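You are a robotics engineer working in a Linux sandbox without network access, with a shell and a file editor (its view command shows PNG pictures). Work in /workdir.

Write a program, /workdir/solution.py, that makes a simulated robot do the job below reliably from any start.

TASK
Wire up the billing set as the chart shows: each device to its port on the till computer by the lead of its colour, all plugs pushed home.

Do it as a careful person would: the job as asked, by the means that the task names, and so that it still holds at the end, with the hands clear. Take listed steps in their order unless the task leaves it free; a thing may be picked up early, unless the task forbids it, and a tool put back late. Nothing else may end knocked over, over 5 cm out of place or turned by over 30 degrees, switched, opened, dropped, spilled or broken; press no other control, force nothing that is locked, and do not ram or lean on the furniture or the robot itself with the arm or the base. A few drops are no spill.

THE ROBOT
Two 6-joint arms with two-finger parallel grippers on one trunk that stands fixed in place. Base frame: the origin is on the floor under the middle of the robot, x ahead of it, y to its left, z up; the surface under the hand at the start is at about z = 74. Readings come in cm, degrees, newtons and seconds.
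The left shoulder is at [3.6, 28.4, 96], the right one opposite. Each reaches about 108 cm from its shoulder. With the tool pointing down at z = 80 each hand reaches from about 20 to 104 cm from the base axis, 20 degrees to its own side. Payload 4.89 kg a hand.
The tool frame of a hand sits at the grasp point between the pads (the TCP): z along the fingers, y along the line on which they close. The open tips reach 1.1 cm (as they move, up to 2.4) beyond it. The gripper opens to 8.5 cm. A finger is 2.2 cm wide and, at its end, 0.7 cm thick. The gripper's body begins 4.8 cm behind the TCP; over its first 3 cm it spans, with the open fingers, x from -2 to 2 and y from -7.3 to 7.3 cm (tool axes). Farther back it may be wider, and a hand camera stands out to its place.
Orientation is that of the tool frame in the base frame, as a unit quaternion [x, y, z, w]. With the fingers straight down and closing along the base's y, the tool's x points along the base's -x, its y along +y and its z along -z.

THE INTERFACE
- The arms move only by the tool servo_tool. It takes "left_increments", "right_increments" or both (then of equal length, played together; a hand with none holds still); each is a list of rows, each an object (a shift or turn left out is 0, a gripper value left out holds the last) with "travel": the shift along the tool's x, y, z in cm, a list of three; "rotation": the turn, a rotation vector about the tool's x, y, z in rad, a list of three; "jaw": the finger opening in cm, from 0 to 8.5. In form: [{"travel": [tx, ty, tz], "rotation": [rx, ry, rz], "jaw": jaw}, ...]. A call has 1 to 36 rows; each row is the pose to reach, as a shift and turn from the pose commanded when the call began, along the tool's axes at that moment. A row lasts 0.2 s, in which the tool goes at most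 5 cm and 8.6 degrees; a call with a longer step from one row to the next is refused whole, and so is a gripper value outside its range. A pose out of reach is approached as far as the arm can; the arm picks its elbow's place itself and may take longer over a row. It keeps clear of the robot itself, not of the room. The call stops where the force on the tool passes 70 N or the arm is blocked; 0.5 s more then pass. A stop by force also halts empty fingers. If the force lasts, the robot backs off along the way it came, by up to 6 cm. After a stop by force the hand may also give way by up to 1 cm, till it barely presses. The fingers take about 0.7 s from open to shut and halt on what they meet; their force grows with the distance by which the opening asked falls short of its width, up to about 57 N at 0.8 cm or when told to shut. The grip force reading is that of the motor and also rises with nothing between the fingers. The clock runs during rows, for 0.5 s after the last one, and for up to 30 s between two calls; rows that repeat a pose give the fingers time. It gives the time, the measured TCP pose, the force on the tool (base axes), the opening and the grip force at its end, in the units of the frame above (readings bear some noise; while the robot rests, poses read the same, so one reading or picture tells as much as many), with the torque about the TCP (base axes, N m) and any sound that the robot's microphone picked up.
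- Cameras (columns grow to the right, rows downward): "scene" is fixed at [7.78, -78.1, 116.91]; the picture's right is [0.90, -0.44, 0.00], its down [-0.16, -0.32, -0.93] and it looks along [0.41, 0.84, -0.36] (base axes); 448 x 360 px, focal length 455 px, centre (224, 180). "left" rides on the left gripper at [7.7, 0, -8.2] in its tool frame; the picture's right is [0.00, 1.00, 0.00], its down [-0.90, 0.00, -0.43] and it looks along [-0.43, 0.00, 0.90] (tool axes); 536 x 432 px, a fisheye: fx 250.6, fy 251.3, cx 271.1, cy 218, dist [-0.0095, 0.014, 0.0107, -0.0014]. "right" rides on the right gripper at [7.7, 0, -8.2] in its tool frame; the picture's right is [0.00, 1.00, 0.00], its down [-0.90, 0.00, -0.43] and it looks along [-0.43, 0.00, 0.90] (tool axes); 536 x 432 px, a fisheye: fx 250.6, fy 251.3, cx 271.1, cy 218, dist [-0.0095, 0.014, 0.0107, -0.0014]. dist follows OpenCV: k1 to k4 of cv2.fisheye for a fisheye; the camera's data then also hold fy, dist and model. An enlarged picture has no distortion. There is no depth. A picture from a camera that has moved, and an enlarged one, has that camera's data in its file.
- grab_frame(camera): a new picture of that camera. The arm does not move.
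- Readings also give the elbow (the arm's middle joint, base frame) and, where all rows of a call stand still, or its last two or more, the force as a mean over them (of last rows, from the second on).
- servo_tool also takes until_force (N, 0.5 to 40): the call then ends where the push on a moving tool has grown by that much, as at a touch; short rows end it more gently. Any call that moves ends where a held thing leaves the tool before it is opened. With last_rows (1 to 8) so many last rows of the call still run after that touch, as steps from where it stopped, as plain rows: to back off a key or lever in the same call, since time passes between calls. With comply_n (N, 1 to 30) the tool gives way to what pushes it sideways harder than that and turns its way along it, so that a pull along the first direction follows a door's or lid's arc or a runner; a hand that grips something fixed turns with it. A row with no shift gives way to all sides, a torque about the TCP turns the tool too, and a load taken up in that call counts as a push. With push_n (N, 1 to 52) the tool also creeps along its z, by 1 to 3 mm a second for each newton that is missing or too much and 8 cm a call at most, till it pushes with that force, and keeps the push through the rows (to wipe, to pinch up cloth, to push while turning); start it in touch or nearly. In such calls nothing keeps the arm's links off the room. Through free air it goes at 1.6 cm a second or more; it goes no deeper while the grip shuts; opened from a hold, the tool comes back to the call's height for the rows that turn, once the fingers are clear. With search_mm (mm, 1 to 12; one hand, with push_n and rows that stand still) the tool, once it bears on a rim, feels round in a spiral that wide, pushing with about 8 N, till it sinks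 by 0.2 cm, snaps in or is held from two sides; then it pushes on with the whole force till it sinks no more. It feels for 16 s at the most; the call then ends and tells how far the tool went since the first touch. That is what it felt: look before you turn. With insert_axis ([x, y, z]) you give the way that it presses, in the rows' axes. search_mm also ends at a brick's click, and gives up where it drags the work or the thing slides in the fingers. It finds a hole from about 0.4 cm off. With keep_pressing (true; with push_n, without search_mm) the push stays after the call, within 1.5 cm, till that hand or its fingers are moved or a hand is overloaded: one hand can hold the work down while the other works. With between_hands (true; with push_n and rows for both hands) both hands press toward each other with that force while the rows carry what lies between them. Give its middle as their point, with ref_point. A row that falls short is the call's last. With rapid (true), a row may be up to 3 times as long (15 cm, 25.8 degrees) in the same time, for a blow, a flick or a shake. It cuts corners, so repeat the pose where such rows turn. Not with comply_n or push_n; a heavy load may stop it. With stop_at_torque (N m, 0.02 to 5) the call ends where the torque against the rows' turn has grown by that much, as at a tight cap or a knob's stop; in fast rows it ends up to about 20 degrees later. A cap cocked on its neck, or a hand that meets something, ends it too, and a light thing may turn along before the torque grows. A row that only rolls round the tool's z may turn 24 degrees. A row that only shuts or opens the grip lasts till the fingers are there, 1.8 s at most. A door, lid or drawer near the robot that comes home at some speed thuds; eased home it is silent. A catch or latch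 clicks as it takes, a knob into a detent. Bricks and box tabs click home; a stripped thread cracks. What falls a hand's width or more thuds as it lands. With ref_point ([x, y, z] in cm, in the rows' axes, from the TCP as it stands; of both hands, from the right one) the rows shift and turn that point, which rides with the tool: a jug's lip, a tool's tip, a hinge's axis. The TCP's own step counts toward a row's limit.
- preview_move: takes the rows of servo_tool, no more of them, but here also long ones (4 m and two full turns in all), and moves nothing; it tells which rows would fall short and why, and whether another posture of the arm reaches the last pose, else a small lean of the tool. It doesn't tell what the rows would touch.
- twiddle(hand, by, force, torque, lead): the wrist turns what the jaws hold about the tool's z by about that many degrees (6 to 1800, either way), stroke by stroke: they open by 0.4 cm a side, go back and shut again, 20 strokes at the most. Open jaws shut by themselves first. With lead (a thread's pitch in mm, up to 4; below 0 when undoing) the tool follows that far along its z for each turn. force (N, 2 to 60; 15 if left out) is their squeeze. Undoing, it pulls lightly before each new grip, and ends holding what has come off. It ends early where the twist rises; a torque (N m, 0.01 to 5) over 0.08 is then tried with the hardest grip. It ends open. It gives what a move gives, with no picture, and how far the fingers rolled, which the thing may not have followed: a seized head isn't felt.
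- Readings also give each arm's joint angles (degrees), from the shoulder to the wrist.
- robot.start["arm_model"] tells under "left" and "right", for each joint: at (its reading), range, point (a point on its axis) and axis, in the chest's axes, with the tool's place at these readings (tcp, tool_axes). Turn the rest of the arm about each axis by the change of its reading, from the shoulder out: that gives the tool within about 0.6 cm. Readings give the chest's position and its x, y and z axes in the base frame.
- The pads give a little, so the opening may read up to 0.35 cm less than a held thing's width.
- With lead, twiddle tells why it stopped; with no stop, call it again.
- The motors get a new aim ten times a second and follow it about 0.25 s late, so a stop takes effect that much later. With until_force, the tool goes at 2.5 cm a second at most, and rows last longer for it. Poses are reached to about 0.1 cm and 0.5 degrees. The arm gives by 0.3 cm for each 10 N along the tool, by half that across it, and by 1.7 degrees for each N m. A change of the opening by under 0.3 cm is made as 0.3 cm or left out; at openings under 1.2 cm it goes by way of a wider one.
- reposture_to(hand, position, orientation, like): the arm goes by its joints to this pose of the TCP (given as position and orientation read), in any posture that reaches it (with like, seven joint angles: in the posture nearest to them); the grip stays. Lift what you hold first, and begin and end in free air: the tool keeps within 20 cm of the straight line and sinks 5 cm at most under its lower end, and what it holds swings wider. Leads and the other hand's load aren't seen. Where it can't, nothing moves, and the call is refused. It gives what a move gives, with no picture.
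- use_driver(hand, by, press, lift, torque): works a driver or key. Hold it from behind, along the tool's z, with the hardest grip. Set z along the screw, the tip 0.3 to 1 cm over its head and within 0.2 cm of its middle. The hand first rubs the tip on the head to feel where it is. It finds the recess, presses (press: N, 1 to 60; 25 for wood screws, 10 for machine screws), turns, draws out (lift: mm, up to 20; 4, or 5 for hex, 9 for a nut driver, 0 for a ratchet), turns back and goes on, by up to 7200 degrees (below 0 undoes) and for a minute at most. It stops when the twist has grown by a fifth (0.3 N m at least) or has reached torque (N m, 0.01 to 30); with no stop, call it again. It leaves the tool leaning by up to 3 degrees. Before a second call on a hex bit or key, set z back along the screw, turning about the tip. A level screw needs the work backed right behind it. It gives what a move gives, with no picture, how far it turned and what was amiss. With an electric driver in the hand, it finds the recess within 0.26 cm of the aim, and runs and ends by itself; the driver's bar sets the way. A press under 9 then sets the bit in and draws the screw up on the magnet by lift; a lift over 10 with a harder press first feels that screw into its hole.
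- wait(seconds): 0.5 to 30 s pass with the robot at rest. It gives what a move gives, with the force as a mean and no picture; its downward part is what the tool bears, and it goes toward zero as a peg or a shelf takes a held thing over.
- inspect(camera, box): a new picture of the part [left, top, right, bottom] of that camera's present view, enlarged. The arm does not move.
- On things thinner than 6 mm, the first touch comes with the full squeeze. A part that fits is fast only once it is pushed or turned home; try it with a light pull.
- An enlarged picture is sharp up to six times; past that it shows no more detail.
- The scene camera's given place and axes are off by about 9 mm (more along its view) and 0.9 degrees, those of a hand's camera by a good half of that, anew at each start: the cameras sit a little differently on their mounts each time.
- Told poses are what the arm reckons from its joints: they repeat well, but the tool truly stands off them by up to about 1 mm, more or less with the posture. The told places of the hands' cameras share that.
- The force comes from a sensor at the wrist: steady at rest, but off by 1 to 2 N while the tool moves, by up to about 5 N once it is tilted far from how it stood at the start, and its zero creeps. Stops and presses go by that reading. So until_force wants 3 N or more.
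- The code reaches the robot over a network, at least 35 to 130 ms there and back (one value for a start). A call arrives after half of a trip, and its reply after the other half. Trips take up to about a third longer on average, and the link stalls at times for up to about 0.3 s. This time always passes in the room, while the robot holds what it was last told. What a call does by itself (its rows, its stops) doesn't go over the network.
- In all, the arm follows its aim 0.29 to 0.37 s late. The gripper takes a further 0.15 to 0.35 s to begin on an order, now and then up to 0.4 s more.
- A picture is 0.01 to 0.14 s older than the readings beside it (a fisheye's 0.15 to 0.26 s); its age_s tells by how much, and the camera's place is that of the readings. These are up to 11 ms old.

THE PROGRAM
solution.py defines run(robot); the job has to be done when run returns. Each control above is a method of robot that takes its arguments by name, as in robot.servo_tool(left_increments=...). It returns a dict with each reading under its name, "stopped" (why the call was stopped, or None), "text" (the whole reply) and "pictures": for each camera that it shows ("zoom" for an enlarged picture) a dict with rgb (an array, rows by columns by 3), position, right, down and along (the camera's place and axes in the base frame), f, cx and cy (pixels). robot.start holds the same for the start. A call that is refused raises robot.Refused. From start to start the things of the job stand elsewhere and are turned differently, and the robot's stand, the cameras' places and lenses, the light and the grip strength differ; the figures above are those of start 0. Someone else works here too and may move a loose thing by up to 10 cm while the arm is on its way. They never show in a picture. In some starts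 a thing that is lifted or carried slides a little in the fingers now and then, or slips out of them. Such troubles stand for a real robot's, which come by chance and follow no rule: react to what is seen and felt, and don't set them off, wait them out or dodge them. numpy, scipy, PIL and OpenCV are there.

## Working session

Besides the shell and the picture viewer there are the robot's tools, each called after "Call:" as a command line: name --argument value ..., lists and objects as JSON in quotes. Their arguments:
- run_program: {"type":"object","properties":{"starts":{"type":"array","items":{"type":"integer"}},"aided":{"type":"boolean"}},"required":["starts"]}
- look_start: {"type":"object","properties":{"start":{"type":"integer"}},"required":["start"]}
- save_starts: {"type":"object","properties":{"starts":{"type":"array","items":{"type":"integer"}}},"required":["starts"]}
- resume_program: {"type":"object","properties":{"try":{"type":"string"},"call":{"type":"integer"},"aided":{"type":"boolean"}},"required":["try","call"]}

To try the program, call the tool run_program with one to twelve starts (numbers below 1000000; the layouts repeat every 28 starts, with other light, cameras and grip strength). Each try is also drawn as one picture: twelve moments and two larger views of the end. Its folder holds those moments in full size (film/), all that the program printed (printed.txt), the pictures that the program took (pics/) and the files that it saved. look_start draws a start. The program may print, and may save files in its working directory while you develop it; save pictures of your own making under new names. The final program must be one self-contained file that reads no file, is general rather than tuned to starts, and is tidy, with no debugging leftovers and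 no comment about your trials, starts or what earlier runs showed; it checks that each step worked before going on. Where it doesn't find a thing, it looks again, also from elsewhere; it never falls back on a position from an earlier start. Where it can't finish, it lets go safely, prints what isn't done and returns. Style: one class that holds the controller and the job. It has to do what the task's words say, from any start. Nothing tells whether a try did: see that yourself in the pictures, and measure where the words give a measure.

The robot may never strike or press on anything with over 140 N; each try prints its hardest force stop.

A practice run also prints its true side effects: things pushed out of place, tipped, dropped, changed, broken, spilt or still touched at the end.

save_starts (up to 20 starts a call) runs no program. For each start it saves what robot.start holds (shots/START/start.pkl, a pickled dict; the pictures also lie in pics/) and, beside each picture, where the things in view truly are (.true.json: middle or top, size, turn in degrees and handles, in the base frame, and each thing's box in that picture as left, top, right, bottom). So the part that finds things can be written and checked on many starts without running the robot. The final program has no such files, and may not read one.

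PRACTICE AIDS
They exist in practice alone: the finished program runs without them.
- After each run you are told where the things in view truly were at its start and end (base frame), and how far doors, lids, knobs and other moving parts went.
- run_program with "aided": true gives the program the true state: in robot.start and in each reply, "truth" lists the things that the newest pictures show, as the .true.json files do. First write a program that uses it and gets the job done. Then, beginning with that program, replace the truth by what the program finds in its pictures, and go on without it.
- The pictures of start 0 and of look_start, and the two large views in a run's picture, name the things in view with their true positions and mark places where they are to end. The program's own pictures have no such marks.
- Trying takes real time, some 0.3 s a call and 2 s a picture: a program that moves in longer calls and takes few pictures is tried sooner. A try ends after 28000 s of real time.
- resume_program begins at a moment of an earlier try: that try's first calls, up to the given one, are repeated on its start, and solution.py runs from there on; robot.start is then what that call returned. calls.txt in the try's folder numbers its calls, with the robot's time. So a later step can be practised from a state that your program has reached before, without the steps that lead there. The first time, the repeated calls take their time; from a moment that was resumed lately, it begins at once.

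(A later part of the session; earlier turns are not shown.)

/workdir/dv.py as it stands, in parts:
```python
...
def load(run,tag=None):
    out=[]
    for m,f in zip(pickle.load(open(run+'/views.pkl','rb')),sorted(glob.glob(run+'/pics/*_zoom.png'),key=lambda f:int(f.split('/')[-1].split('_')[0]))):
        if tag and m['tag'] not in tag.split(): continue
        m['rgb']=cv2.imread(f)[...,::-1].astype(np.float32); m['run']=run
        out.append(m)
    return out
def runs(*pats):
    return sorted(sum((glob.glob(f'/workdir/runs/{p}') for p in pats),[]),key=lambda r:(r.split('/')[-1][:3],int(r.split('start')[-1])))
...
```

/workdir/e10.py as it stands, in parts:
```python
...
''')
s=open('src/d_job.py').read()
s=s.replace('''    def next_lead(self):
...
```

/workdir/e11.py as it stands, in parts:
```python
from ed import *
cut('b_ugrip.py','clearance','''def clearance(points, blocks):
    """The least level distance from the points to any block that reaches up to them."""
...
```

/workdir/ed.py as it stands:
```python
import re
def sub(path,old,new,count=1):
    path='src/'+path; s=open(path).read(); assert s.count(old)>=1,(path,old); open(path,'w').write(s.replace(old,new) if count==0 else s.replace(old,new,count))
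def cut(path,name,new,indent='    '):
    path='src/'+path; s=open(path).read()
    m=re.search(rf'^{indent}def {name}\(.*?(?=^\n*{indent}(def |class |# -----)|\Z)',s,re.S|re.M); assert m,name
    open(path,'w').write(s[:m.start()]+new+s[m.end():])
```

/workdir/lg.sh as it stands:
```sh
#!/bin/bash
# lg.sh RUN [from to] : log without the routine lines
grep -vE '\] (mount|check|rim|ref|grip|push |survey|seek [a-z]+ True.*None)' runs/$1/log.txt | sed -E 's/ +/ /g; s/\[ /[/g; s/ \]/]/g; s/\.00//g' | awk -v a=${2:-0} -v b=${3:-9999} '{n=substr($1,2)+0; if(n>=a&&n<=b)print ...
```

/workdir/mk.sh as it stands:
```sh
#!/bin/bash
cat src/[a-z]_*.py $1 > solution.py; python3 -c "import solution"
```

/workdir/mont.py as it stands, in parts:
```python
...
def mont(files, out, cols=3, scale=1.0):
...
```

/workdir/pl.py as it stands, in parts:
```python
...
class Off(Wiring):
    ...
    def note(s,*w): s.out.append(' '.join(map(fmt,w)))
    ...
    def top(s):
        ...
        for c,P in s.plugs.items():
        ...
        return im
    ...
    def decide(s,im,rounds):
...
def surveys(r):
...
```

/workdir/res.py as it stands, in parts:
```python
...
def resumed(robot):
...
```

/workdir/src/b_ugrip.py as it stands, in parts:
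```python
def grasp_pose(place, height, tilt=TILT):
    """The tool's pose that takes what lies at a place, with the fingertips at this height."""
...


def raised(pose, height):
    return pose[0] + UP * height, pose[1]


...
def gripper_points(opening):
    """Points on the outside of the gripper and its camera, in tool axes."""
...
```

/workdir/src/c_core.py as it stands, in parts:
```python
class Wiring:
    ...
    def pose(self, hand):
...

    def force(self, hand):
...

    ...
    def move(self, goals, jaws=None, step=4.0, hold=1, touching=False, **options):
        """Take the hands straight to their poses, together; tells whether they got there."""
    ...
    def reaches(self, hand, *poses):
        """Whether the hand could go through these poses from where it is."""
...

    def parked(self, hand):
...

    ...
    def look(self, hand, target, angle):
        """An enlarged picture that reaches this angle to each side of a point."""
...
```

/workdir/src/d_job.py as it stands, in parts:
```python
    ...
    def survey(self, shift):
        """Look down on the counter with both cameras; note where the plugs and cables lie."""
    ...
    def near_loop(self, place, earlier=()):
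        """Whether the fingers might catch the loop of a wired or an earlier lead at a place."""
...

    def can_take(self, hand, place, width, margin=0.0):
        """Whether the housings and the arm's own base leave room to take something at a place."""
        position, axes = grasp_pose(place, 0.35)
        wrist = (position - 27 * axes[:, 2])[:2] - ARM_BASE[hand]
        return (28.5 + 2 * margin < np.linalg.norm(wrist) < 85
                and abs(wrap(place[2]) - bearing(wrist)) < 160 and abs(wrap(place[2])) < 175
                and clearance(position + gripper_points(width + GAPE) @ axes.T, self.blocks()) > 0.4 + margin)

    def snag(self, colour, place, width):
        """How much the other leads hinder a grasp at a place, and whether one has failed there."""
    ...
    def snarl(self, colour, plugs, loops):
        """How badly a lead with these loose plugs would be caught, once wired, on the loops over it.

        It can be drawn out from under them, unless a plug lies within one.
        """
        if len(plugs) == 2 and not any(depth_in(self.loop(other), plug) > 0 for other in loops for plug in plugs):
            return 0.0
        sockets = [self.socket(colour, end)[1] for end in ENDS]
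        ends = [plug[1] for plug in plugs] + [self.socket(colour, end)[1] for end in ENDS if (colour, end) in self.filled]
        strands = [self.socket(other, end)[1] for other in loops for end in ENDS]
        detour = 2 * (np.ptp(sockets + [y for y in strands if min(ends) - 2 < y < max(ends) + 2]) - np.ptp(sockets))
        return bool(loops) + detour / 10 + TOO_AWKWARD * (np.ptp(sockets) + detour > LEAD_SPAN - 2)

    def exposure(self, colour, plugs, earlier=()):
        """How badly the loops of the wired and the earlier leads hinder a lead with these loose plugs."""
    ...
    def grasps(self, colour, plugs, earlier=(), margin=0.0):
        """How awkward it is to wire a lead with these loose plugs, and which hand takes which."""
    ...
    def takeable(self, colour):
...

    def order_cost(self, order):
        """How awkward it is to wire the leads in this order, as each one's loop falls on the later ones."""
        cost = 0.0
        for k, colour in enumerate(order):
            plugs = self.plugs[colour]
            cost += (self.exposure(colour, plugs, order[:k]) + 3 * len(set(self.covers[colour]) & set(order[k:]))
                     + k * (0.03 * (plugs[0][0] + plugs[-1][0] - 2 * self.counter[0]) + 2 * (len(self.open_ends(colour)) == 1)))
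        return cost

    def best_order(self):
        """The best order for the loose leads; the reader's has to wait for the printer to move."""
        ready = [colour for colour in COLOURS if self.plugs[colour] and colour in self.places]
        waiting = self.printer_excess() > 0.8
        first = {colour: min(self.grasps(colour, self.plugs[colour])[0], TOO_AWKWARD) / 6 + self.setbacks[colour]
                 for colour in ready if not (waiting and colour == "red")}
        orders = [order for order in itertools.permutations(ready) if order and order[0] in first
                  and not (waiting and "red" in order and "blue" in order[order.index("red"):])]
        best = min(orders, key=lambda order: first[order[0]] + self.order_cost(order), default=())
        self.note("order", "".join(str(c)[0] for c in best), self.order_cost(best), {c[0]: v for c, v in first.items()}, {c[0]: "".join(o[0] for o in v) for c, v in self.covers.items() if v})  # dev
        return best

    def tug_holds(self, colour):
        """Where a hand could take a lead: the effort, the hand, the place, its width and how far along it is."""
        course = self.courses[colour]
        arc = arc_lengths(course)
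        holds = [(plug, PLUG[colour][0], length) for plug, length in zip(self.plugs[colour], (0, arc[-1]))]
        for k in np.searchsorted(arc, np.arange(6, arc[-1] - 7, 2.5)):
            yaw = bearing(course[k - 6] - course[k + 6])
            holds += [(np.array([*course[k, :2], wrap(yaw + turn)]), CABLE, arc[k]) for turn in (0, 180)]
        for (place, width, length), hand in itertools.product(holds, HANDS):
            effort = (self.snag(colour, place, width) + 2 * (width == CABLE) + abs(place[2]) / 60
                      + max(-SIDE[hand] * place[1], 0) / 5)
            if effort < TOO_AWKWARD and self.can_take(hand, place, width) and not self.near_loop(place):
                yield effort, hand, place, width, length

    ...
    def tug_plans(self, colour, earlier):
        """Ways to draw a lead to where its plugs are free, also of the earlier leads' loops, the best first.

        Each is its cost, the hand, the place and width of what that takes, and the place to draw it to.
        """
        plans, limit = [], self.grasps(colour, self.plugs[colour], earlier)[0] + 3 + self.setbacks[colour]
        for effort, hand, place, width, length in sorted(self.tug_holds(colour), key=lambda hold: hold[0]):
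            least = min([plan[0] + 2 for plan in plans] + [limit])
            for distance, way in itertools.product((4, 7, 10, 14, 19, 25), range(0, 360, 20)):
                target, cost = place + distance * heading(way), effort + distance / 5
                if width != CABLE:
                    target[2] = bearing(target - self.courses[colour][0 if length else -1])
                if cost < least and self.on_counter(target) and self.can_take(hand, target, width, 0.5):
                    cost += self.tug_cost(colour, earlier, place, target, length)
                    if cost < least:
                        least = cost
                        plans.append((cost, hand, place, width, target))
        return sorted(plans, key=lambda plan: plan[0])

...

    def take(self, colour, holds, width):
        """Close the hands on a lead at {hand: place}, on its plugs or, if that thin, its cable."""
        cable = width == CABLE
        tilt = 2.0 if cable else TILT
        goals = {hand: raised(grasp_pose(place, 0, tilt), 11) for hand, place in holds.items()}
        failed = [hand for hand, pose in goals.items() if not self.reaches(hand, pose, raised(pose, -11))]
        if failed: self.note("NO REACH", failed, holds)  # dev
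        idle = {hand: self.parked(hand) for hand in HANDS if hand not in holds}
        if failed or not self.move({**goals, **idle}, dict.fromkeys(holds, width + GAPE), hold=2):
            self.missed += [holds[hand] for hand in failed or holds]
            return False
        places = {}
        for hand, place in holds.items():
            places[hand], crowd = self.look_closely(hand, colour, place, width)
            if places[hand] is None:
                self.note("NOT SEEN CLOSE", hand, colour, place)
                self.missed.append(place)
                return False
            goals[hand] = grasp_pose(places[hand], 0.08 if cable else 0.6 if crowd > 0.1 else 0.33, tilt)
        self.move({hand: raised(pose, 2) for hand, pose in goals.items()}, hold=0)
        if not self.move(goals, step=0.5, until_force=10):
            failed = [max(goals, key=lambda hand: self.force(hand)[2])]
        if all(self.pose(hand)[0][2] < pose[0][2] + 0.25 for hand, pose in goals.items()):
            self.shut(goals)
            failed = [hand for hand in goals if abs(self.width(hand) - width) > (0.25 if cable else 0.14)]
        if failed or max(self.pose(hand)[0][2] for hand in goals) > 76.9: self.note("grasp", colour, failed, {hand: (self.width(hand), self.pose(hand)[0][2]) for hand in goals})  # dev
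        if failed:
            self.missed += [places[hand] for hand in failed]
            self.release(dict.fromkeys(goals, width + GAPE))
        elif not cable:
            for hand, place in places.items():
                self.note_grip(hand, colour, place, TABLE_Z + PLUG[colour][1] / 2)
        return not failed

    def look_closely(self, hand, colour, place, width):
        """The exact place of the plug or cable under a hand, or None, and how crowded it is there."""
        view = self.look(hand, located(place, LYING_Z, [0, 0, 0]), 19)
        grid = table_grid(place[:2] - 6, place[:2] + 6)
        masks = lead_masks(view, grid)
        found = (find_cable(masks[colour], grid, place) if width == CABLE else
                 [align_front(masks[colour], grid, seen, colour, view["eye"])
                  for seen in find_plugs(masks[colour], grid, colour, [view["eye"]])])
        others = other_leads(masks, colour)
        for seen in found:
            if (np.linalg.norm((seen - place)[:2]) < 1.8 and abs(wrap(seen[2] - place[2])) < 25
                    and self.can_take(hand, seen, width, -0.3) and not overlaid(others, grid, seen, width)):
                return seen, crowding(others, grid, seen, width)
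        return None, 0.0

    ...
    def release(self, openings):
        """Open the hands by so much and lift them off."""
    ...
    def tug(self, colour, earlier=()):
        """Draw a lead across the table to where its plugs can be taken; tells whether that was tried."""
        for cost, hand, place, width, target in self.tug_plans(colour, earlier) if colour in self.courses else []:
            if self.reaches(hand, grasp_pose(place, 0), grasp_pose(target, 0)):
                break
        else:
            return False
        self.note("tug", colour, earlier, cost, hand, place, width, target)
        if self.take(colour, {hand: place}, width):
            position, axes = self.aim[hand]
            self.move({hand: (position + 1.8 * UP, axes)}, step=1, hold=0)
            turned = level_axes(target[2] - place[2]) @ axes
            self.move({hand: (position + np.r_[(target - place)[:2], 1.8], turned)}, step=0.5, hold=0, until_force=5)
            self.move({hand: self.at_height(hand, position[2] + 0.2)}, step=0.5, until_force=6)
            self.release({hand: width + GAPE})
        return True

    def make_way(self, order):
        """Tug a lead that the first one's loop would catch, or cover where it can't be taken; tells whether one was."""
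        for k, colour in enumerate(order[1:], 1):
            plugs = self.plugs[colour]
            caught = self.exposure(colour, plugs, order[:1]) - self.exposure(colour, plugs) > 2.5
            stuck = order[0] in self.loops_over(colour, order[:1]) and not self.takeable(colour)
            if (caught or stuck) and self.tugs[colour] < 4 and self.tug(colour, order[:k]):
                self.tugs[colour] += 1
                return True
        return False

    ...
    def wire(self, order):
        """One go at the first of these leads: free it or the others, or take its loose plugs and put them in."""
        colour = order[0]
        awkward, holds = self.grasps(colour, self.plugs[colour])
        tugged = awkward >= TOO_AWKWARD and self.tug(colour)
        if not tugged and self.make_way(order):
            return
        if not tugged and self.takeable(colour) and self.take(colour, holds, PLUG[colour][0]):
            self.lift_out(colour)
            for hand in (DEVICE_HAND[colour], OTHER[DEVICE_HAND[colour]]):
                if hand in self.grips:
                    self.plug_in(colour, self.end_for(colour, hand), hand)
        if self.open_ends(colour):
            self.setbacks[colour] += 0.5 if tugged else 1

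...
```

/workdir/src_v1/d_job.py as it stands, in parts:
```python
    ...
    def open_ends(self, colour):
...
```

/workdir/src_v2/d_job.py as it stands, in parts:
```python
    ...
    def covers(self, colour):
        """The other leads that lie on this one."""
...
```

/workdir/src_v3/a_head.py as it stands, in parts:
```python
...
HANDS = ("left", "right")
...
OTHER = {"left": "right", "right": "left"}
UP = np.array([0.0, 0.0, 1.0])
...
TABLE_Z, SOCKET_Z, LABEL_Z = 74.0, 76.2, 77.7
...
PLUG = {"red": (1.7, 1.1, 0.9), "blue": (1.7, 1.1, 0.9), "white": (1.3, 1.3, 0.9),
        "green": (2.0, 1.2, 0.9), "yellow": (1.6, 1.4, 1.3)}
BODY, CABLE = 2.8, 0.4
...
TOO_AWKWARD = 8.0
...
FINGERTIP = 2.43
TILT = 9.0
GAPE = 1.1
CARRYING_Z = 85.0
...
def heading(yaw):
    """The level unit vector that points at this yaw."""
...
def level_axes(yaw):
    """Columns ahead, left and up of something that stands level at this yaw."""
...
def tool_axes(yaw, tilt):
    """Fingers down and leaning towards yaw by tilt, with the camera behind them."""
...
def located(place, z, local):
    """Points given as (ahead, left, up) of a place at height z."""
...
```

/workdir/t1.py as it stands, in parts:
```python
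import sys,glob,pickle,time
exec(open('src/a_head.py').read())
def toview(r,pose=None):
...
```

View /workdir/view/a.png

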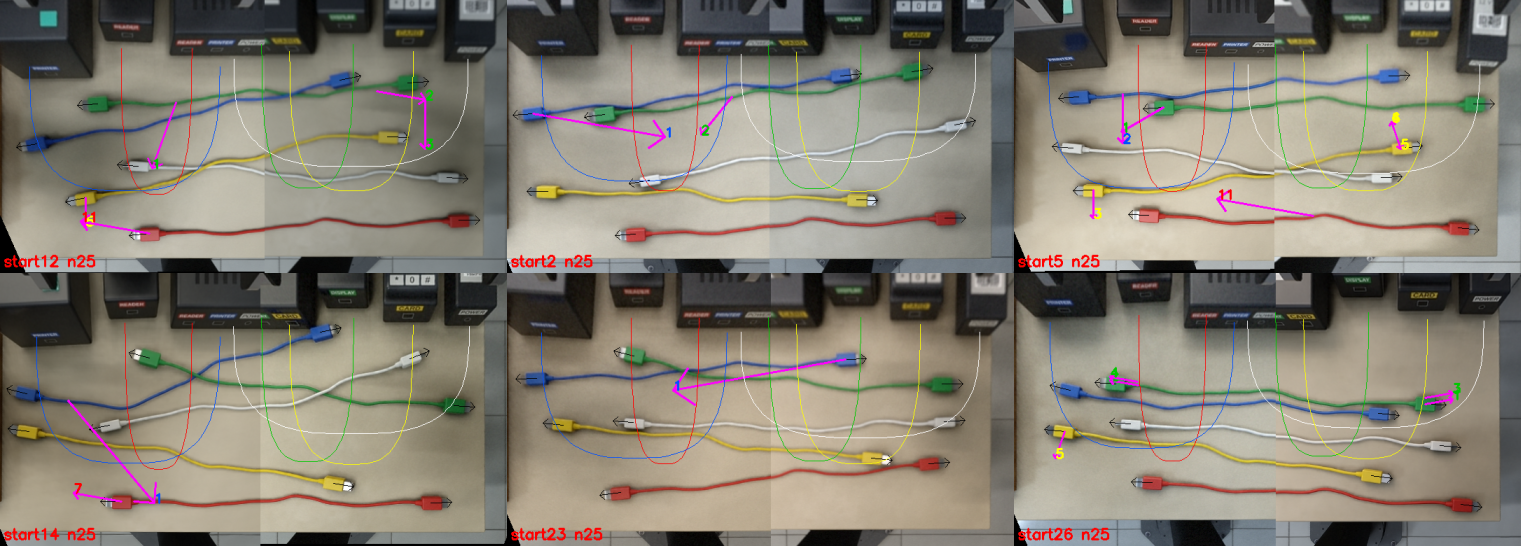

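```bash
cd /workdir && cp -r src src_v4a && cat > e12.py <<'EOF'
from ed import *
f='src/d_job.py'
sub(f,"plans, limit = [], self.grasps(colour, self.plugs[colour], earlier)[0] + 3 + self.setbacks[colour]",
 "plans, limit = [], self.grasps(colour, self.plugs[colour], earlier)[0]\n        limit = min(limit, TOO_AWKWARD + 2) if earlier else limit + 3 + self.setbacks[colour]")
cut(f,'make_way','''    def make_way(self, order):
        """Tug a lead whose plug the first one's loop would catch; tells whether one was."""
        for k, colour in enumerate(order[1:], 1):
            plugs = self.plugs[colour]
            threat = self.exposure(colour, plugs, order[:1]) - self.exposure(colour, plugs)
            if threat > 3 and self.tugs[colour] < 2 and self.tug(colour, order[:k]):
                self.tugs[colour] += 1
                return True
        return False
''')
EOF
python3 e12.py && grep -n "def make_way" -A12 src/d_job.py | tail -5
(python3 pl.py '016*' 0 4 .4 > /tmp/p1.txt; cp view/a.png view/p1.png) & sleep 5; python3 pl.py '017*,018_start2[4-7]' 0 4 .4 > /tmp/p2.txt; cp view/a.png view/p2.png; wait; cat /tmp/p1.txt /tmp/p2.txt
```

```text
start0 0 Tb2 G Ty3 B Y W2 R [2.4s]
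start1 0 G Tw2 B W Ty4 Y Tr3 R [1.8s]
start2 0 Tb16 Tg~22 W B31 G3 Y R [0.4s]
start3 0 (nog) B^ G3 W2 Y Tr4 R [2.7s]
start4 0 Tg7 Tb~12 (nob) G^ W B3 Y1 R [4.8s]
start5 0 Tg4 Tb~8 Ty6 (noy) W B2 G3 Y3 Tr~12 R [7.2s]
start6 0 Tg3 (nob) G (nob) B13 W2 Y R [1.9s]
start7 0 (nog) B G3 W2 R1 Ty3 Y [2.5s]
start8 0 Tg~15 Ty~10 (noy) W B2^ G3 Y3 R [5.1s]
start9 0 Tb6 Tb4 G1 Tw3 B W Y R [3.9s]
start10 0 (nog) (noy) B Tg15 G21 W2 Y5 Tr4 R [7.5s]
start11 0 Tb14 Tw4 G1^^ Ty4 B21 W Y R [2.4s]
start12 0 Tg~13 Tg5 Tg5 (nog) Ty3 (nog) B G3 Y W2 Tr4 R [3.8s]
start13 0 Tw~6 Tg10 W^^ Tg5 Tg5 Tg5 Ty2 Ty3 B2 G3 Y R [11.0s]
start14 0 Tb~16 (nob) G Tw3 Tb13 W B41 Y R [4.8s]
start15 0 Tb16 Tb9 Tg4 G Y1 B W2 R [6.8s]
start16 0 Tg5 Tw4 B G W2 Y Tr3 R [4.2s]
start17 0 Tb~11 Tg~14 Tg8 W Tg5 Tg4 B2 G R1 Ty3 Y [8.3s]
start18 0 Tb~17 (nob) G Tw~6 W B3 Y R [3.5s]
start19 0 Tb17 Tb~9 Tg~11 Tg5 (noy) B G W3 Ty~10 Y3 Tr3 R [5.7s]
start20 0 W B2 G3 Y Tr7 R [1.5s]
start21 0 W B2 Ty3 G3 Y R [1.7s]
start22 0 Tb6 (nob) Ty4 (nob) G1 Tb~8 W B3 R Y [7.9s]
start23 0 Tb21 G W1 Y B21 R [4.9s]
start24 0 Tw3 Tg~13 W Tb~8 G2 Tr3 B3 R2 Ty3 Y [3.3s]
start25 0 Tg4 G Tb2 B Y W2 R [2.8s]
start26 0 Tg5 Tg5 Tg5 Tg5 Ty2 B G3 Y W2 R [3.3s]
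start27 0 Tg5 Tg5 Tg5 Tg5 Tw4 Tr2 Ty4 B G3 W R Y [6.9s]Traceback (most recent call last):
  File "/workdir/e12.py", line 3, in <module>
    sub(f,"plans, limit = [], self.grasps(colour, self.plugs[colour], earlier)[0] + 3 + self.setbacks[colour]",
    ~~~^^^^^^^^^^^^^^^^^^^^^^^^^^^^^^^^^^^^^^^^^^^^^^^^^^^^^^^^^^^^^^^^^^^^^^^^^^^^^^^^^^^^^^^^^^^^^^^^^^^^^^^^
     "plans, limit = [], self.grasps(colour, self.plugs[colour], earlier)[0]\n        limit = min(limit, TOO_AWKWARD + 2) if earlier else limit + 3 + self.setbacks[colour]")
     ^^^^^^^^^^^^^^^^^^^^^^^^^^^^^^^^^^^^^^^^^^^^^^^^^^^^^^^^^^^^^^^^^^^^^^^^^^^^^^^^^^^^^^^^^^^^^^^^^^^^^^^^^^^^^^^^^^^^^^^^^^^^^^^^^^^^^^^^^^^^^^^^^^^^^^^^^^^^^^^^^^^^^^^^
  File "/workdir/ed.py", line 3, in sub
    path='src/'+path; s=open(path).read(); assert s.count(old)>=1,(path,old); open(path,'w').write(s.replace(old,new) if count==0 else s.replace(old,new,count))
                        ~~~~^^^^^^
FileNotFoundError: [Errno 2] No such file or directory: 'src/src/d_job.py'
```

```bash
cd /workdir && sed -i "s#f='src/d_job.py'#f='d_job.py'#" e12.py && python3 e12.py && cat > lay.py <<'EOF'
exec(open('pl.py').read().split("if __name__")[0])
ims=[];D={}
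for r in runs('016*','017*','018_start2[4-7]'):
    o=Off(*surveys(r)[0]); im=o.top(); n=int(r.split('start')[-1])
    ims.append(im)
    c=o.counter
    print(n,' '.join(f"{k[0]}{''.join('<'+x[0] for x in o.covers[k])}"+''.join(f"({c[0]-p[0]:.0f},{p[1]-c[1]:.0f}{'' if o.can_take(h,p,PLUG[k][0]) else ' X'}{' s%.0f'%o.snag(k,p,PLUG[k][0]) if o.snag(k,p,PLUG[k][0])>1 else ''})" for h,p in zip(HANDS,o.plugs[k])) for k in ('blue','green','white','yellow')))
    o.V=[{k:x for k,x in v.items() if k!='rgb'} for v in o.V]
    D[n]=(o.__dict__,im)
pickle.dump(D,open('layouts.pkl','wb'))
mont(ims[:16],'view/p1.png',4,.55); mont(ims[16:],'view/p2.png',4,.55)
EOF
python3 lay.py
```

```text
0 b<g(14,24)(2,-18) g(6,20)(12,-23) w(14,15)(14,-30) y(20,18)(19,-26)
1 b(11,23)(10,-22) g(2,14)(8,-30) w(16,23)(15,-21) y(24,30 X)(21,-14 s1)
2 b(8,31)(3,-13 X s1) g(8,20)(2,-23 X) w(18,14)(10,-30) y(19,28)(21,-16)
3 b<g(13,28)(3,-14) g(8,18)(6,-26) w(15,18)(13,-27) y(20,27)(21,-17)
4 b<g(19,30)(1,-10 X) g<y(7,23 X)(26,-14 X) w<g(19,16)(17,-29) y(22,26)(21,-18 s1)
5 b(6,25 X)(3,-19) g(7,13 s1)(7,-31 X) w(13,26)(17,-18) y<w(19,23)(13,-21)
6 b<g(11,26)(3,-17) g(6,20 X)(9,-23) w<g(10,16)(4,-28) y(17,30)(21,-15)
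7 b(14,28)(13,-16) g(3,14)(6,-30) w(9,18)(11,-26) y(25,28 X)(23,-16)
8 b<y(11,25)(5,-19) g<b(3,13 X s2)(8,-30) w(18,16)(16,-28) y(4,23 X)(12,-19)
9 b<g(11,23)(4,-20 X) g(8,14)(7,-30) w(16,20)(13,-24) y(18,27)(21,-17)
10 b(13,29)(6,-14) g(0,17 X)(5,-27) w(15,18)(12,-26) y(17,26)(22,-18)
11 b<g(7,29 X)(19,-12 X) g<b<w(7,15 s1)(9,-29) w<b<g(10,21)(14,-21 X) y(16,26)(23,-18)
12 b(13,29)(4,-14 s1) g<b(7,20 X)(4,-24 X) w<y(16,15)(17,-29) y(20,22)(12,-21)
13 b(13,26)(4,-17) g<b(8,16)(11,-28) w<b<g(4,27 X)(16,-15) y(20,14)(22,-30)
14 b<g(9,31 X)(1,-11 X) g(4,13)(11,-30) w(14,19)(4,-24) y(15,30)(22,-13)
15 b(4,30 X)(5,-14) g(7,19 s1)(11,-25) w(16,14)(18,-30) y(13,27)(19,-17)
16 b(8,25)(10,-19) g(4,13)(4,-31 X) w(17,13)(13,-31) y(20,23)(21,-21)
17 b(4,24 X)(4,-21 X) g<w(7,15)(12,-29) w(15,23)(10,-21) y<r(24,28 X)(22,-16)
18 b(5,24 X)(2,-20 X) g(6,15)(4,-29) w(15,16)(13,-28) y(21,28)(18,-16)
19 b(7,26 X)(3,-18) g(8,17 s1)(9,-27) w(15,16 s1)(14,-29) y(15,26)(20,-18)
20 b(10,27)(10,-18) g(4,16)(6,-28) w(17,18)(14,-26) y(22,28)(21,-15)
21 b(13,27)(12,-18) g(7,20)(11,-25) w(18,18)(19,-26) y(20,30)(20,-14)
22 b<g(12,27)(5,-17) g(9,15 s1)(10,-29) w(18,19)(14,-26) y(22,29)(18,-15)
23 b<g(7,30 X)(4,-14) g(4,16)(8,-28) w(13,16 s2)(13,-28) y(14,26)(19,-18)
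24 b(11,29)(5,-15) g(5,22 X)(2,-22 X) w(16,20 s12)(15,-25) y<r(24,26 X)(19,-18)
25 b(12,19)(13,-25 s12) g(6,16)(8,-28 X) w(16,17)(16,-28 s12) y(23,23)(19,-21)
26 b(9,26)(12,-18 s1) g(8,20)(11,-24) w(14,18)(17,-26) y(15,27)(21,-17)
27 b(9,27)(13,-17) g(5,23 X)(6,-21) w(16,14)(15,-30) y<r(20,16)(21,-28)
```

View /workdir/view/p1.png

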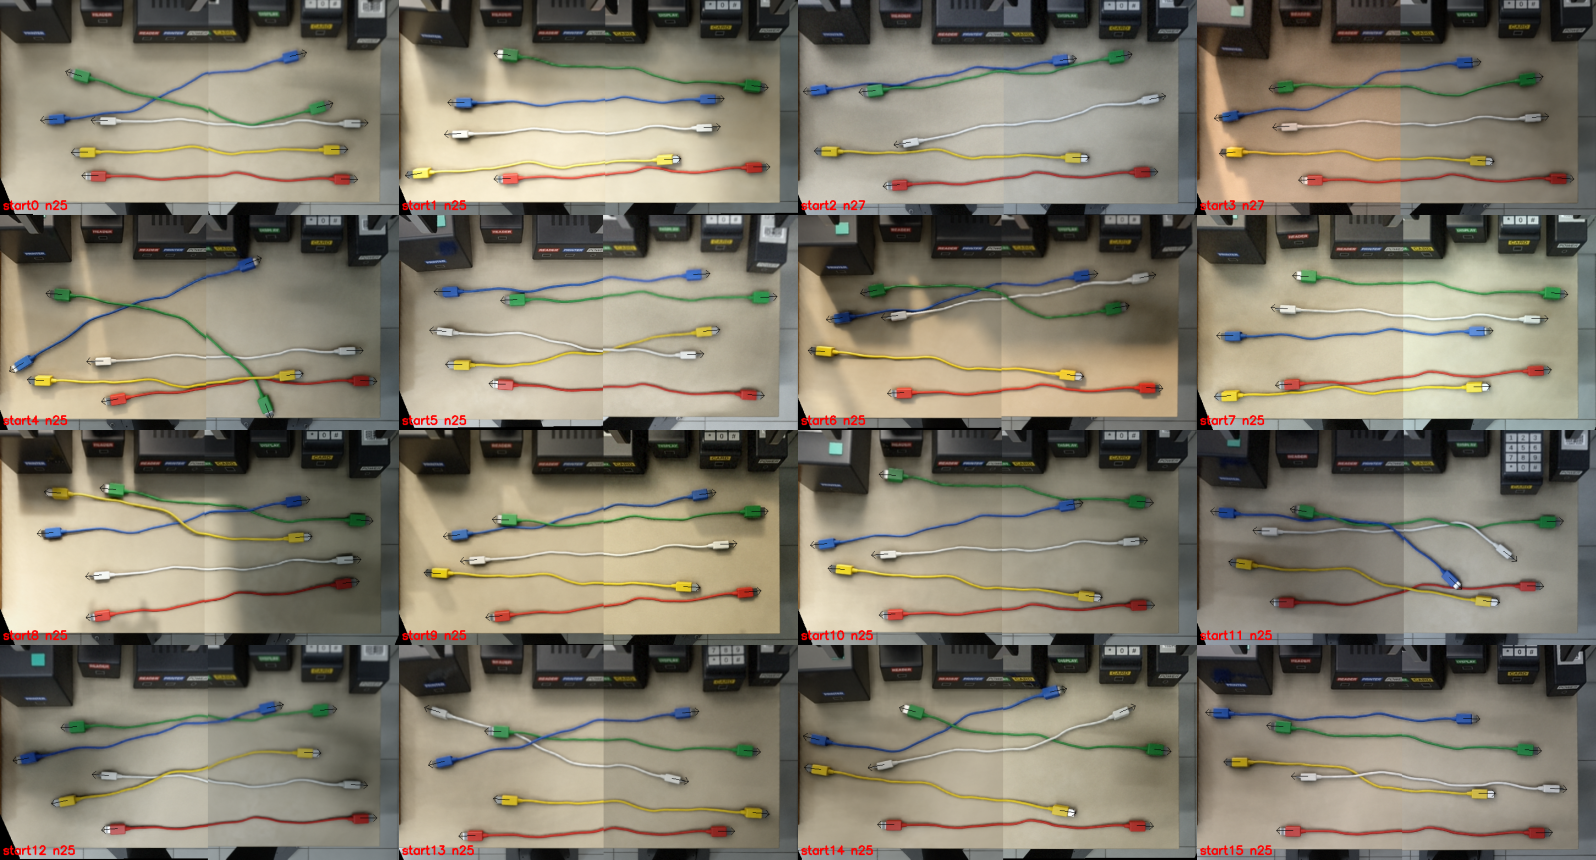

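View /workdir/view/p2.png

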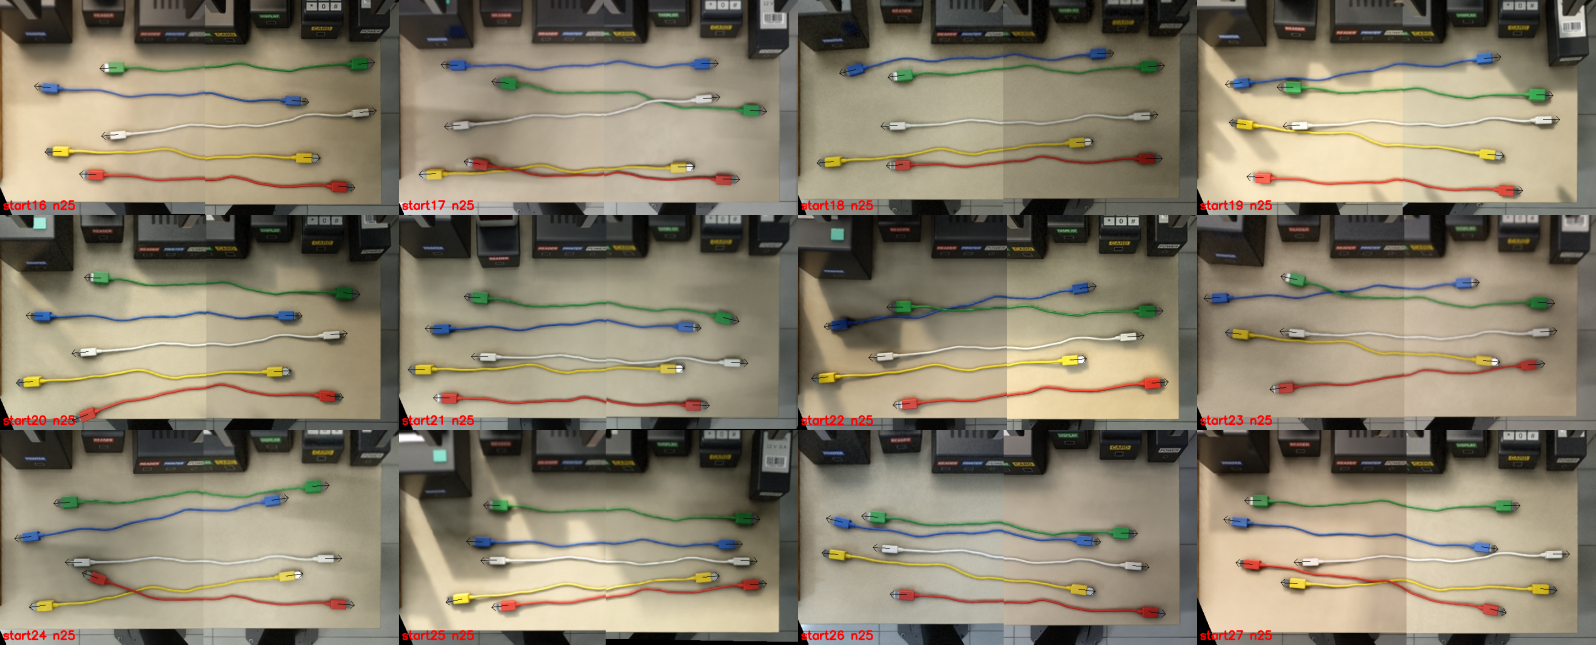

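```bash
cd /workdir && cat > sim.py <<'EOF'
exec(open('pl.py').read().split("if __name__")[0])
from multiprocessing import Pool
D=pickle.load(open('layouts.pkl','rb'))
def one(n):
    o=Off.__new__(Off); o.__dict__.update(D[n][0]); im=D[n][1].copy(); o.decide(im,14)
    return f"{n}: {' '.join(o.seq)}",im,o.out
ns=[int(x) for x in sys.argv[1].split(',')] if sys.argv[1]!='all' else range(28)
with Pool(2) as p: R=p.map(one,ns,1)
for t,_,out in R: print(t,*(out if '-v' in sys.argv else []))
mont([r[1] for r in R],'view/a.png',int(sys.argv[2]) if len(sys.argv)>2 else 4,float(sys.argv[3]) if len(sys.argv)>3 else .55)
EOF
time OMP_NUM_THREADS=1 python3 sim.py all
```

```text
0: Tb2 G Ty3 B Y W2 R
1: G Tw2 B W Ty4 Y Tr3 R
2: W1 Tb16 B41 Tg~9 Y G3 R
3: B^ G3 W2 Y Tr4 R
4: Tg7 G^ W Tb14 B41 Y1 R
5: Tg4 W Tb~8 Ty6 B2 G3 Y3 Tr~12 R
6: Tg3 (nob) G (nob) B13 W2 Y R
7: B G3 W2 R1 Ty3 Y
8: Ty7 (noy) Tw2 (noy) B^ Tg~19 Y3 G41 W R
9: G Tb~5 Tw3 B W Y R
10: (noy) B Tg15 G21 W2 Y5 Tr4 R
11: (nob) G1^^ Tb~16 Tw4 Ty4 B21 W Y R
12: Ty3 B1 Tg~9 G3 Y W2 Tr4 R
13: Tw~6 (nog) W^^ Ty2 Ty3 B2 Tg5 G3 Y R
14: G W Tb~15 B3 Y R
15: W Tb16 Tb~12 G2 Ty2 B3 Y R
16: Tg5 Tw4 B G W2 Y Tr3 R
17: G^ Tb~12 Tw4 B W2 R1 Ty3 Y
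18: G Tb~16 B21 W2 Y R
19: W1 Tb~13 Ty2 B2 G3 Y Tr3 R
20: W B2 G3 Y Tr7 R
21: W B2 Ty3 G3 Y R
22: (nob) (noy) G1 Tb~10 W B3 Y R
23: (nob) G W1 Y Tb~17 B21 R
24: Tw3 W Tr3 B3 Tg~9 G3 R2 Ty3 Y
25: Tg4 G Tb2 B Y W2 R
26: Ty2 B1 G3 Y W2 R
27: Tw4 Tr2 Ty4 B W Tg5 G3 R Y
real	1m34.572s
user	2m53.541s
sys	0m0.619s
```

```bash
cd /workdir && cat > e13.py <<'EOF'
from ed import *
f='d_job.py'
sub(f,"limit = min(limit, TOO_AWKWARD + 2) if earlier else limit + 3 + self.setbacks[colour]",
 "limit = min(limit, 10) if earlier else min(limit + 3, 10) + 3 * self.setbacks[colour]")
sub(f,"return bool(loops) + detour / 10 +","return len(set(loops)) + detour / 10 +")
cut(f,'order_cost','''    def order_cost(self, order, haste):
        """How awkward it is to wire the leads in this order, as each one's loop falls on the later ones."""
        return sum(self.exposure(colour, self.plugs[colour], order[:k]) + k * haste[colour]
                   + 3 * len(set(self.covers[colour]) & set(order[k:])) for k, colour in enumerate(order))

    def haste(self, colour):
        """What speaks for wiring a lead early: it lies far back, is half wired, or has to be drawn free."""
        depth = self.counter[0] - np.mean(self.plugs[colour], axis=0)[0]
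        return 2 * (len(self.open_ends(colour)) == 1) + 1.5 * (not self.takeable(colour)) - 0.06 * depth
''')
sub(f,'''        first = {colour: min(self.grasps(colour, self.plugs[colour])[0], TOO_AWKWARD) / 6 + self.setbacks[colour]
                 for colour in ready if not (waiting and colour == "red")}''','''        haste = {colour: self.haste(colour) for colour in ready}
        first = {colour: min(self.grasps(colour, self.plugs[colour])[0], TOO_AWKWARD) / 6 + 2.5 * self.setbacks[colour]
                 for colour in ready if not (waiting and colour == "red")}''')
sub(f,"self.order_cost(order)","self.order_cost(order, haste)")
sub(f,"self.order_cost(best)","self.order_cost(best, haste)")
sub(f,"self.setbacks[colour] += 0.5 if tugged else 1","self.setbacks[colour] += 0.2 if tugged else 1")
EOF
python3 e13.py; sed -i 's/o.decide(im,14)/o.decide(im,20)/' sim.py; time OMP_NUM_THREADS=1 python3 sim.py all
```

```text
0: Tb2 G Ty3 B W3 Y R
1: G Tw2 B W Ty4 Tr~7 Y1 R
2: W1 (nob) (nob) Tb16 B41 Tg~10 G4 Y R
3: B^ G3 W3 Y Tr4 R
4: Tg7 G^ W (nob) (nob) Tb15 B51 Y1 R
5: Tg4 W Tb~8 Ty8 B2 G4 Y4 (nor) Tr~12 R
6: Tg3 (nob) G (nob) B13 W3 Y R
7: B G3 W3 Ty4 R Y
8: Ty8 (noy) Tw2 (noy) B^ (nog) (nog) (nog) Tg~19 Y3 (nog) W (nog) R (nog) G131
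9: G Tb~5 Tw3 B W Y R
10: (noy) B (nog) (nog) (nog) W2 (nog) Tg18 (nog) Y5 Tg~17 G71 Tr4 R
11: (nob) Ty3 (nob) (nob) G1^^ Tw3 W^ (nob) Tb~15 Y B21 R
12: Ty3 B1 Tg~9 G3 Y W4 Tr4 R
13: Tw~6 (nog) W^^ Ty2 Ty3 B2 Tg6 G4 Y R
14: G W (nob) (nob) Tb~16 (nob) Y Tb~13 B11 R
15: (nob) Ty3 (nob) W1 (nob) Tb~15 G2 B4 Y R
16: Tg5 Tw4 B G W Y Tr3 R
17: G^ (nob) Tw5 (nob) Tb~11 B W3 R1 Ty3 Y
18: G (nob) (nob) (nob) Tb~16 B21 W3 Y R
19: (nob) Ty2 (nob) W1 (nob) Tb~13 B2 G4 Y Tr3 R
20: W B2 G4 Y Tr7 R
21: W B2 Ty3 G4 Y R
22: (nob) (noy) G1 (nob) Tw3 (nob) B13 W Y R
23: (nob) G W1 Y (nob) (nob) (nob) Tb~17 B21 R
24: Tw9 W Tr3 B3 Tg~10 G4 R2 Ty3 Y
25: Tg4 G Tb2 B Y W4 R
26: Ty2 B1 G3 W3 Y R
27: Tw4 Tr2 Ty4 B Tg5 G3 W R Y
real	2m40.606s
user	5m7.403s
sys	0m0.846s
```

```bash
cd /workdir && cat > b_sl.py <<'EOF'
def run(robot):
    w=resumed(robot); w.filled={}
    w.survey((0,0))
    def tr(colour):
        w.robot.grab_frame(camera='scene')
        return [(np.round(t['centre'],1).tolist(),round(t['yaw']),round(t['tilt'])) for t in w.robot.truth if t['name']==colour+' plug']
    def slide(hand,colour,place,shift,deep,tilt=2,yaw=0,turn=0):
        axes=tool_axes(yaw,tilt); top=located(place,TABLE_Z+PLUG[colour][1],[0,0,0]); p=top-FINGERTIP*axes[:,2]
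        w.move({hand:(p+11*UP,axes),OTHER[hand]:w.parked(OTHER[hand])},{hand:0.0},hold=2)
        w.look(hand,top,19)
        b=tr(colour)
        w.move({hand:(p+1*UP,axes)},step=2,hold=2); f0=w.force(hand)
        w.move({hand:(p-deep*UP,axes)},step=.4,hold=2,touching=True); f1=w.force(hand)-f0; z=w.pose(hand)[0][2]-p[2]
        w.move({hand:(p-deep*UP+shift,level_axes(turn)@axes)},step=.5,hold=2,touching=True); f2=w.force(hand)-f0
        w.move({hand:raised(w.aim[hand],11)},step=2,hold=1)
        w.look(hand,top+shift,19)
        print(colour,hand,place,shift,deep,'z %.2f'%z,f1,f2,'\n  ',b,'\n  ',tr(colour))
    P=w.plugs
    slide('right','blue',P['blue'][1],np.array([-4,-2,0]),.15)
    slide('left','blue',P['blue'][0],np.array([-5,2,0]),.15)
    slide('right','white',P['white'][1],np.array([3,0,0]),.15)
    slide('left','yellow',P['yellow'][0],np.array([4,0,0]),.2,turn=-15)
    slide('left','red',P['red'][0],np.array([3,4,0]),.1)
EOF
python3 res.py 017_start18 22 b_sl.py; head -30 runs/017_start18/calls.txt | tail -10 | cut -c1-100
```

```text
21 28.8 s inspect
22 29.2 s inspect
23 29.7 s inspect
24 32.1 s servo_tool
25 32.2 s inspect
26 32.3 s inspect
27 33.2 s preview_move
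28 33.3 s preview_move
29 37.1 s servo_tool
30 37.2 s inspect
```

Call:
resume_program --try "017_start18" --call 22 --aided true

```text
start 18: the program ran to its end; ended at 89 s after 50 calls; force stops 2, the hardest at 70 N; side effects: none; picture: runs/019_start18/film.png
truly, at the start (base frame, cm): blue lead middle [53.1, -2.6, 74.3]; blue plug middle [50.9, 19.3, 74.5], turned 16.0 degrees; blue plug middle [53.8, -24.7, 74.5], turned -176.0 degrees; red lead middle [34.1, -11.4, 74.3]; red plug middle [33.6, 10.7, 74.5], turned 1.0 degrees; red plug middle [34.7, -33.4, 74.5], turned -179.0 degrees; green lead middle [51.0, -11.7, 74.3]; green plug middle [49.9, 10.4, 74.6], turned 6.0 degrees; green plug middle [51.4, -33.8, 74.6], turned -179.0 degrees; yellow lead middle [36.0, 1.2, 74.3]; yellow plug middle [34.3, 23.4, 74.7], turned 4.0 degrees; yellow plug middle [37.7, -21.1, 74.7], turned -176.0 degrees; white lead middle [41.6, -10.5, 74.3]; white plug middle [40.7, 11.7, 74.6], turned 2.0 degrees; white plug middle [42.4, -32.6, 74.6], turned -178.0 degrees; bar code reader middle [64.2, 10.8, 80.7], turned -90.0 degrees
truly, at the end (base frame, cm): blue lead middle [50.7, -4.4, 74.3]; blue plug middle [50.5, 17.7, 74.5], turned 4.0 degrees; blue plug middle [50.2, -26.5, 74.5], turned -180.0 degrees; red lead middle [34.5, -10.1, 74.3]; red plug middle [34.7, 12.1, 74.5], turned 1.0 degrees; red plug middle [34.6, -32.2, 74.5], turned -179.0 degrees; green lead middle [49.7, -12.0, 74.3]; green plug middle [49.9, 10.0, 74.6], turned 4.0 degrees; green plug middle [51.0, -33.8, 74.6], turned -161.0 degrees; yellow lead middle [36.2, 1.2, 74.3]; yellow plug middle [34.4, 23.4, 74.7], turned 8.0 degrees; yellow plug middle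 [37.7, -21.1, 74.7], turned -176.0 degrees; white lead middle [41.6, -10.5, 74.3]; white plug middle [40.7, 11.7, 74.6], turned 2.0 degrees; white plug middle [42.6, -32.6, 74.6], turned -178.0 degrees; receipt printer middle [60.8, 22.4, 79.3], turned -86.0 degrees
blue right [ 53.9  -24.75 -86.  ] [-4 -2  0] 0.15 z 0.03 [-1.  -0.1  4.6] [1.9 2.1 4.7] 
   [([50.9, 19.3, 74.5], 16, 90), ([53.8, -24.7, 74.5], -176, 90)] 
   [([51.1, 17.6, 74.5], 5, 90), ([50.1, -26.6, 74.5], -179, 90)]
blue left [ 51.1   19.28 106.  ] [-5  2  0] 0.15 z -0.01 [-0.6  0.4  3.4] [ 0.4 -0.4 -0.1] 
   [([51.1, 17.6, 74.5], 5, 90), ([50.1, -26.6, 74.5], -179, 90)] 
   [([50.5, 17.7, 74.5], 4, 90), ([50.2, -26.5, 74.5], -180, 90)]
white right [ 42.57 -32.69 -88.  ] [3 0 0] 0.15 z 0.01 [-1.   0.   5.9] [0.2 0.1 1.4] 
   [([40.7, 11.7, 74.6], 2, 90), ([42.4, -32.6, 74.6], -178, 90)] 
   [([40.7, 11.7, 74.6], 2, 90), ([42.6, -32.6, 74.6], -178, 90)]
yellow left [34.34 23.28 96.  ] [4 0 0] 0.2 z -0.02 [-0.9  0.   6.7] [-0.9 -0.3  1.5] 
   [([34.3, 23.4, 74.7], 4, 90), ([37.7, -21.1, 74.7], -176, 90)] 
   [([34.3, 23.4, 74.7], 4, 90), ([37.7, -21.1, 74.7], -176, 90)]
red left [33.7  10.71 92.  ] [3 4 0] 0.1 z -0.01 [-0.2  1.   3.8] [-0.4 -0.2 -0.4] 
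   [([33.6, 10.7, 74.5], 1, 90), ([34.7, -33.4, 74.5], -179, 90)] 
   [([34.7, 12.1, 74.5], 1, 90), ([34.6, -32.2, 74.5], -179, 90)]
```

```bash
cd /workdir && W=230 ./lg.sh 019_start18; grep -n -i stop runs/019_start18/calls.txt | head
```

```text
[27 64s] SHORT slide row 3 (right hand): the force on the tool passed its limit at 70 {right:([2.43 -0.01 -0.16] [0. 0.3 1.9])}
[35 73s] FORCE slide ([-0.8 0.5 7.] [0.3 0.3 0.1])
[36 74s] SHORT slide row 4 (left hand): the force on the tool passed its limit at 70 {left:([3.17 0.03 -0.19] [-0.8 0.2 1.8])}
```

```bash
cd /workdir && cat > e14.py <<'EOF'
from ed import *
cut('b_ugrip.py','grasp_pose','''def grasp_pose(place, height, tilt=TILT, roll=0):
    """The tool's pose that takes what lies at a place, with the fingertips at this height.

    With a roll, the gripper leans to one side instead of back.
    """
    axes = Rotation.from_rotvec(roll * heading(place[2]), degrees=True).as_matrix() @ tool_axes(place[2], tilt * (not roll))
    return located(place, TABLE_Z + height, [-0.2, 0, 0]) - FINGERTIP * axes[:, 2], axes
''',indent='')
f='d_job.py'
sub(f,"def can_take(self, hand, place, width, margin=0.0):","def can_take(self, hand, place, width, margin=0.0, roll=0):")
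sub(f,"position, axes = grasp_pose(place, 0.35)","position, axes = grasp_pose(place, 0.35, TILT, roll)")
sub(f,"gripper_points(width + GAPE) @ axes.T","gripper_points(opening_for(width, roll)) @ axes.T")
sub('b_ugrip.py',"def raised(",'''def opening_for(width, roll=0):
    """How wide the fingers are opened to take something; less if they lean aside, as one is then lower."""
    return width + (0.7 if roll else GAPE)


def raised(''')
sub('a_head.py',"TILT = 9.0\n","TILT, ROLL = 9.0, 16.0\n")
sub(f,'''            if effort < TOO_AWKWARD and self.can_take(hand, place, width) and not self.near_loop(place):
                yield effort, hand, place, width, length''','''            rolls = [roll for roll in ((0,) if width == CABLE else (0, ROLL, -ROLL)) if self.can_take(hand, place, width, 0, roll)]
            if effort < TOO_AWKWARD and rolls and not self.near_loop(place):
                yield effort + bool(rolls[0]), hand, place, width, rolls[0], length''')
sub(f,"for effort, hand, place, width, length in sorted","for effort, hand, place, width, roll, length in sorted")
sub(f,"self.can_take(hand, target, width, 0.5):","self.can_take(hand, target, width, 0.5, roll):")
sub(f,"plans.append((cost, hand, place, width, target))","plans.append((cost, hand, place, width, roll, target))")
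sub(f,"for cost, hand, place, width, target in self.tug_plans","for cost, hand, place, width, roll, target in self.tug_plans")
sub(f,"self.reaches(hand, grasp_pose(place, 0), grasp_pose(target, 0))","self.reaches(hand, *(grasp_pose(spot, 0, TILT, roll) for spot in (place, target)))")
sub(f,'self.note("tug", colour, earlier, cost, hand, place, width, target)','self.note("tug", colour, earlier, cost, hand, place, width, roll, target)')
sub(f,"if self.take(colour, {hand: place}, width):","if self.take(colour, {hand: place}, width, roll):")
sub(f,"            self.release({hand: width + GAPE})\n        return True","            self.release({hand: opening_for(width, roll)})\n        return True")
sub(f,"def take(self, colour, holds, width):","def take(self, colour, holds, width, roll=0):")
sub(f,"raised(grasp_pose(place, 0, tilt), 11)","raised(grasp_pose(place, 0, tilt, roll), 11)")
sub(f,"dict.fromkeys(holds, width + GAPE), hold=2)","dict.fromkeys(holds, opening), hold=2)")
sub(f,"        cable = width == CABLE\n","        cable, opening = width == CABLE, opening_for(width, roll)\n")
sub(f,"self.look_closely(hand, colour, place, width)\n            if","self.look_closely(hand, colour, place, width, roll)\n            if")
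sub(f,"0.08 if cable else 0.6 if crowd > 0.1 else 0.33, tilt)","0.08 if cable else 0.6 if crowd > 0.1 or roll else 0.33, tilt, roll)")
sub(f,"> (0.25 if cable else 0.14)]","> (0.25 if cable or roll else 0.14)]")
sub(f,"self.release(dict.fromkeys(goals, width + GAPE))\n        elif not cable:","self.release(dict.fromkeys(goals, opening))\n        elif not cable and not roll:")
sub(f,"def look_closely(self, hand, colour, place, width):","def look_closely(self, hand, colour, place, width, roll):")
sub(f,"self.can_take(hand, seen, width, -0.3)","self.can_take(hand, seen, width, -0.3, roll)")
EOF
python3 e14.py; sed -i "s/cost,hand,place,width,target=P\[0\]; s.seq.append(f\"T{colour\[0\]}{'~'\*(width==CABLE)}/cost,hand,place,width,roll,target=P[0]; s.seq.append(f\"T{colour[0]}{'~'*(width==CABLE)}{'\/'*bool(roll)}/" pl.py; time OMP_NUM_THREADS=1 python3 sim.py all
```

```text
0: Tb2 G Ty3 B W3 Y R
1: G Tw2 B W Ty4 Tr/5 Y R
2: W1 Tb/7 B2 Tg~10 G4 Y R
3: B^ G3 W3 Y Tr4 R
4: Tg7 G^ W (nob) (nob) Tb15 B51 Y1 R
5: Tg4 W Tb~8 Ty8 B2 G4 Y4 (nor) Tr/11 R
6: Tg3 (nob) G (nob) B13 W3 Y R
7: B G3 W3 Ty4 R Y
8: Ty8 (noy) Tw2 (noy) B^ (nog) (nog) Tg/14 G7 Y4 W R
9: G Tb/3 Tw3 B W Y R
10: (noy) B (nog) (nog) (nog) W2 (nog) Tg18 (nog) Y5 Tg~17 G71 Tr4 R
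11: (nob) Ty3 (nob) (nob) G1^^ Tw3 W^ (nob) Tb~15 Y B21 R
12: Ty3 B1 Tg/6 G3 Y W4 Tr4 R
13: Tw~6 (nog) W^^ Ty2 Ty3 B2 Tg6 G4 Y R
14: G W (nob) (nob) Tb~16 (nob) Y Tb~13 B11 R
15: (nob) Ty3 (nob) W1 (nob) Tb~15 G2 B4 Y R
16: Tg5 Tw4 B G W Y Tr3 R
17: G^ Tb/4 Tw6 B W3 R1 Ty3 Y
18: G Tb/4 B W3 Y R
19: (nob) Ty2 (nob) W1 (nob) Tb~13 B2 G4 Y Tr3 R
20: W B2 G4 Y Tr/4 R
21: W B2 Ty3 G4 Y R
22: (nob) (noy) G1 (nob) Tw3 (nob) B13 W Y R
23: (nob) G W1 Y (nob) (nob) (nob) Tb~17 B21 R
24: Tw9 W Tr3 B3 Tg/7 G4 R2 Ty3 Y
25: Tg4 G Tb2 B Y W4 R
26: Ty2 B1 G3 W3 Y R
27: Tw4 Tr2 Ty4 B Tg5 G3 W R Y
real	2m28.135s
user	4m40.050s
sys	0m0.654s
```

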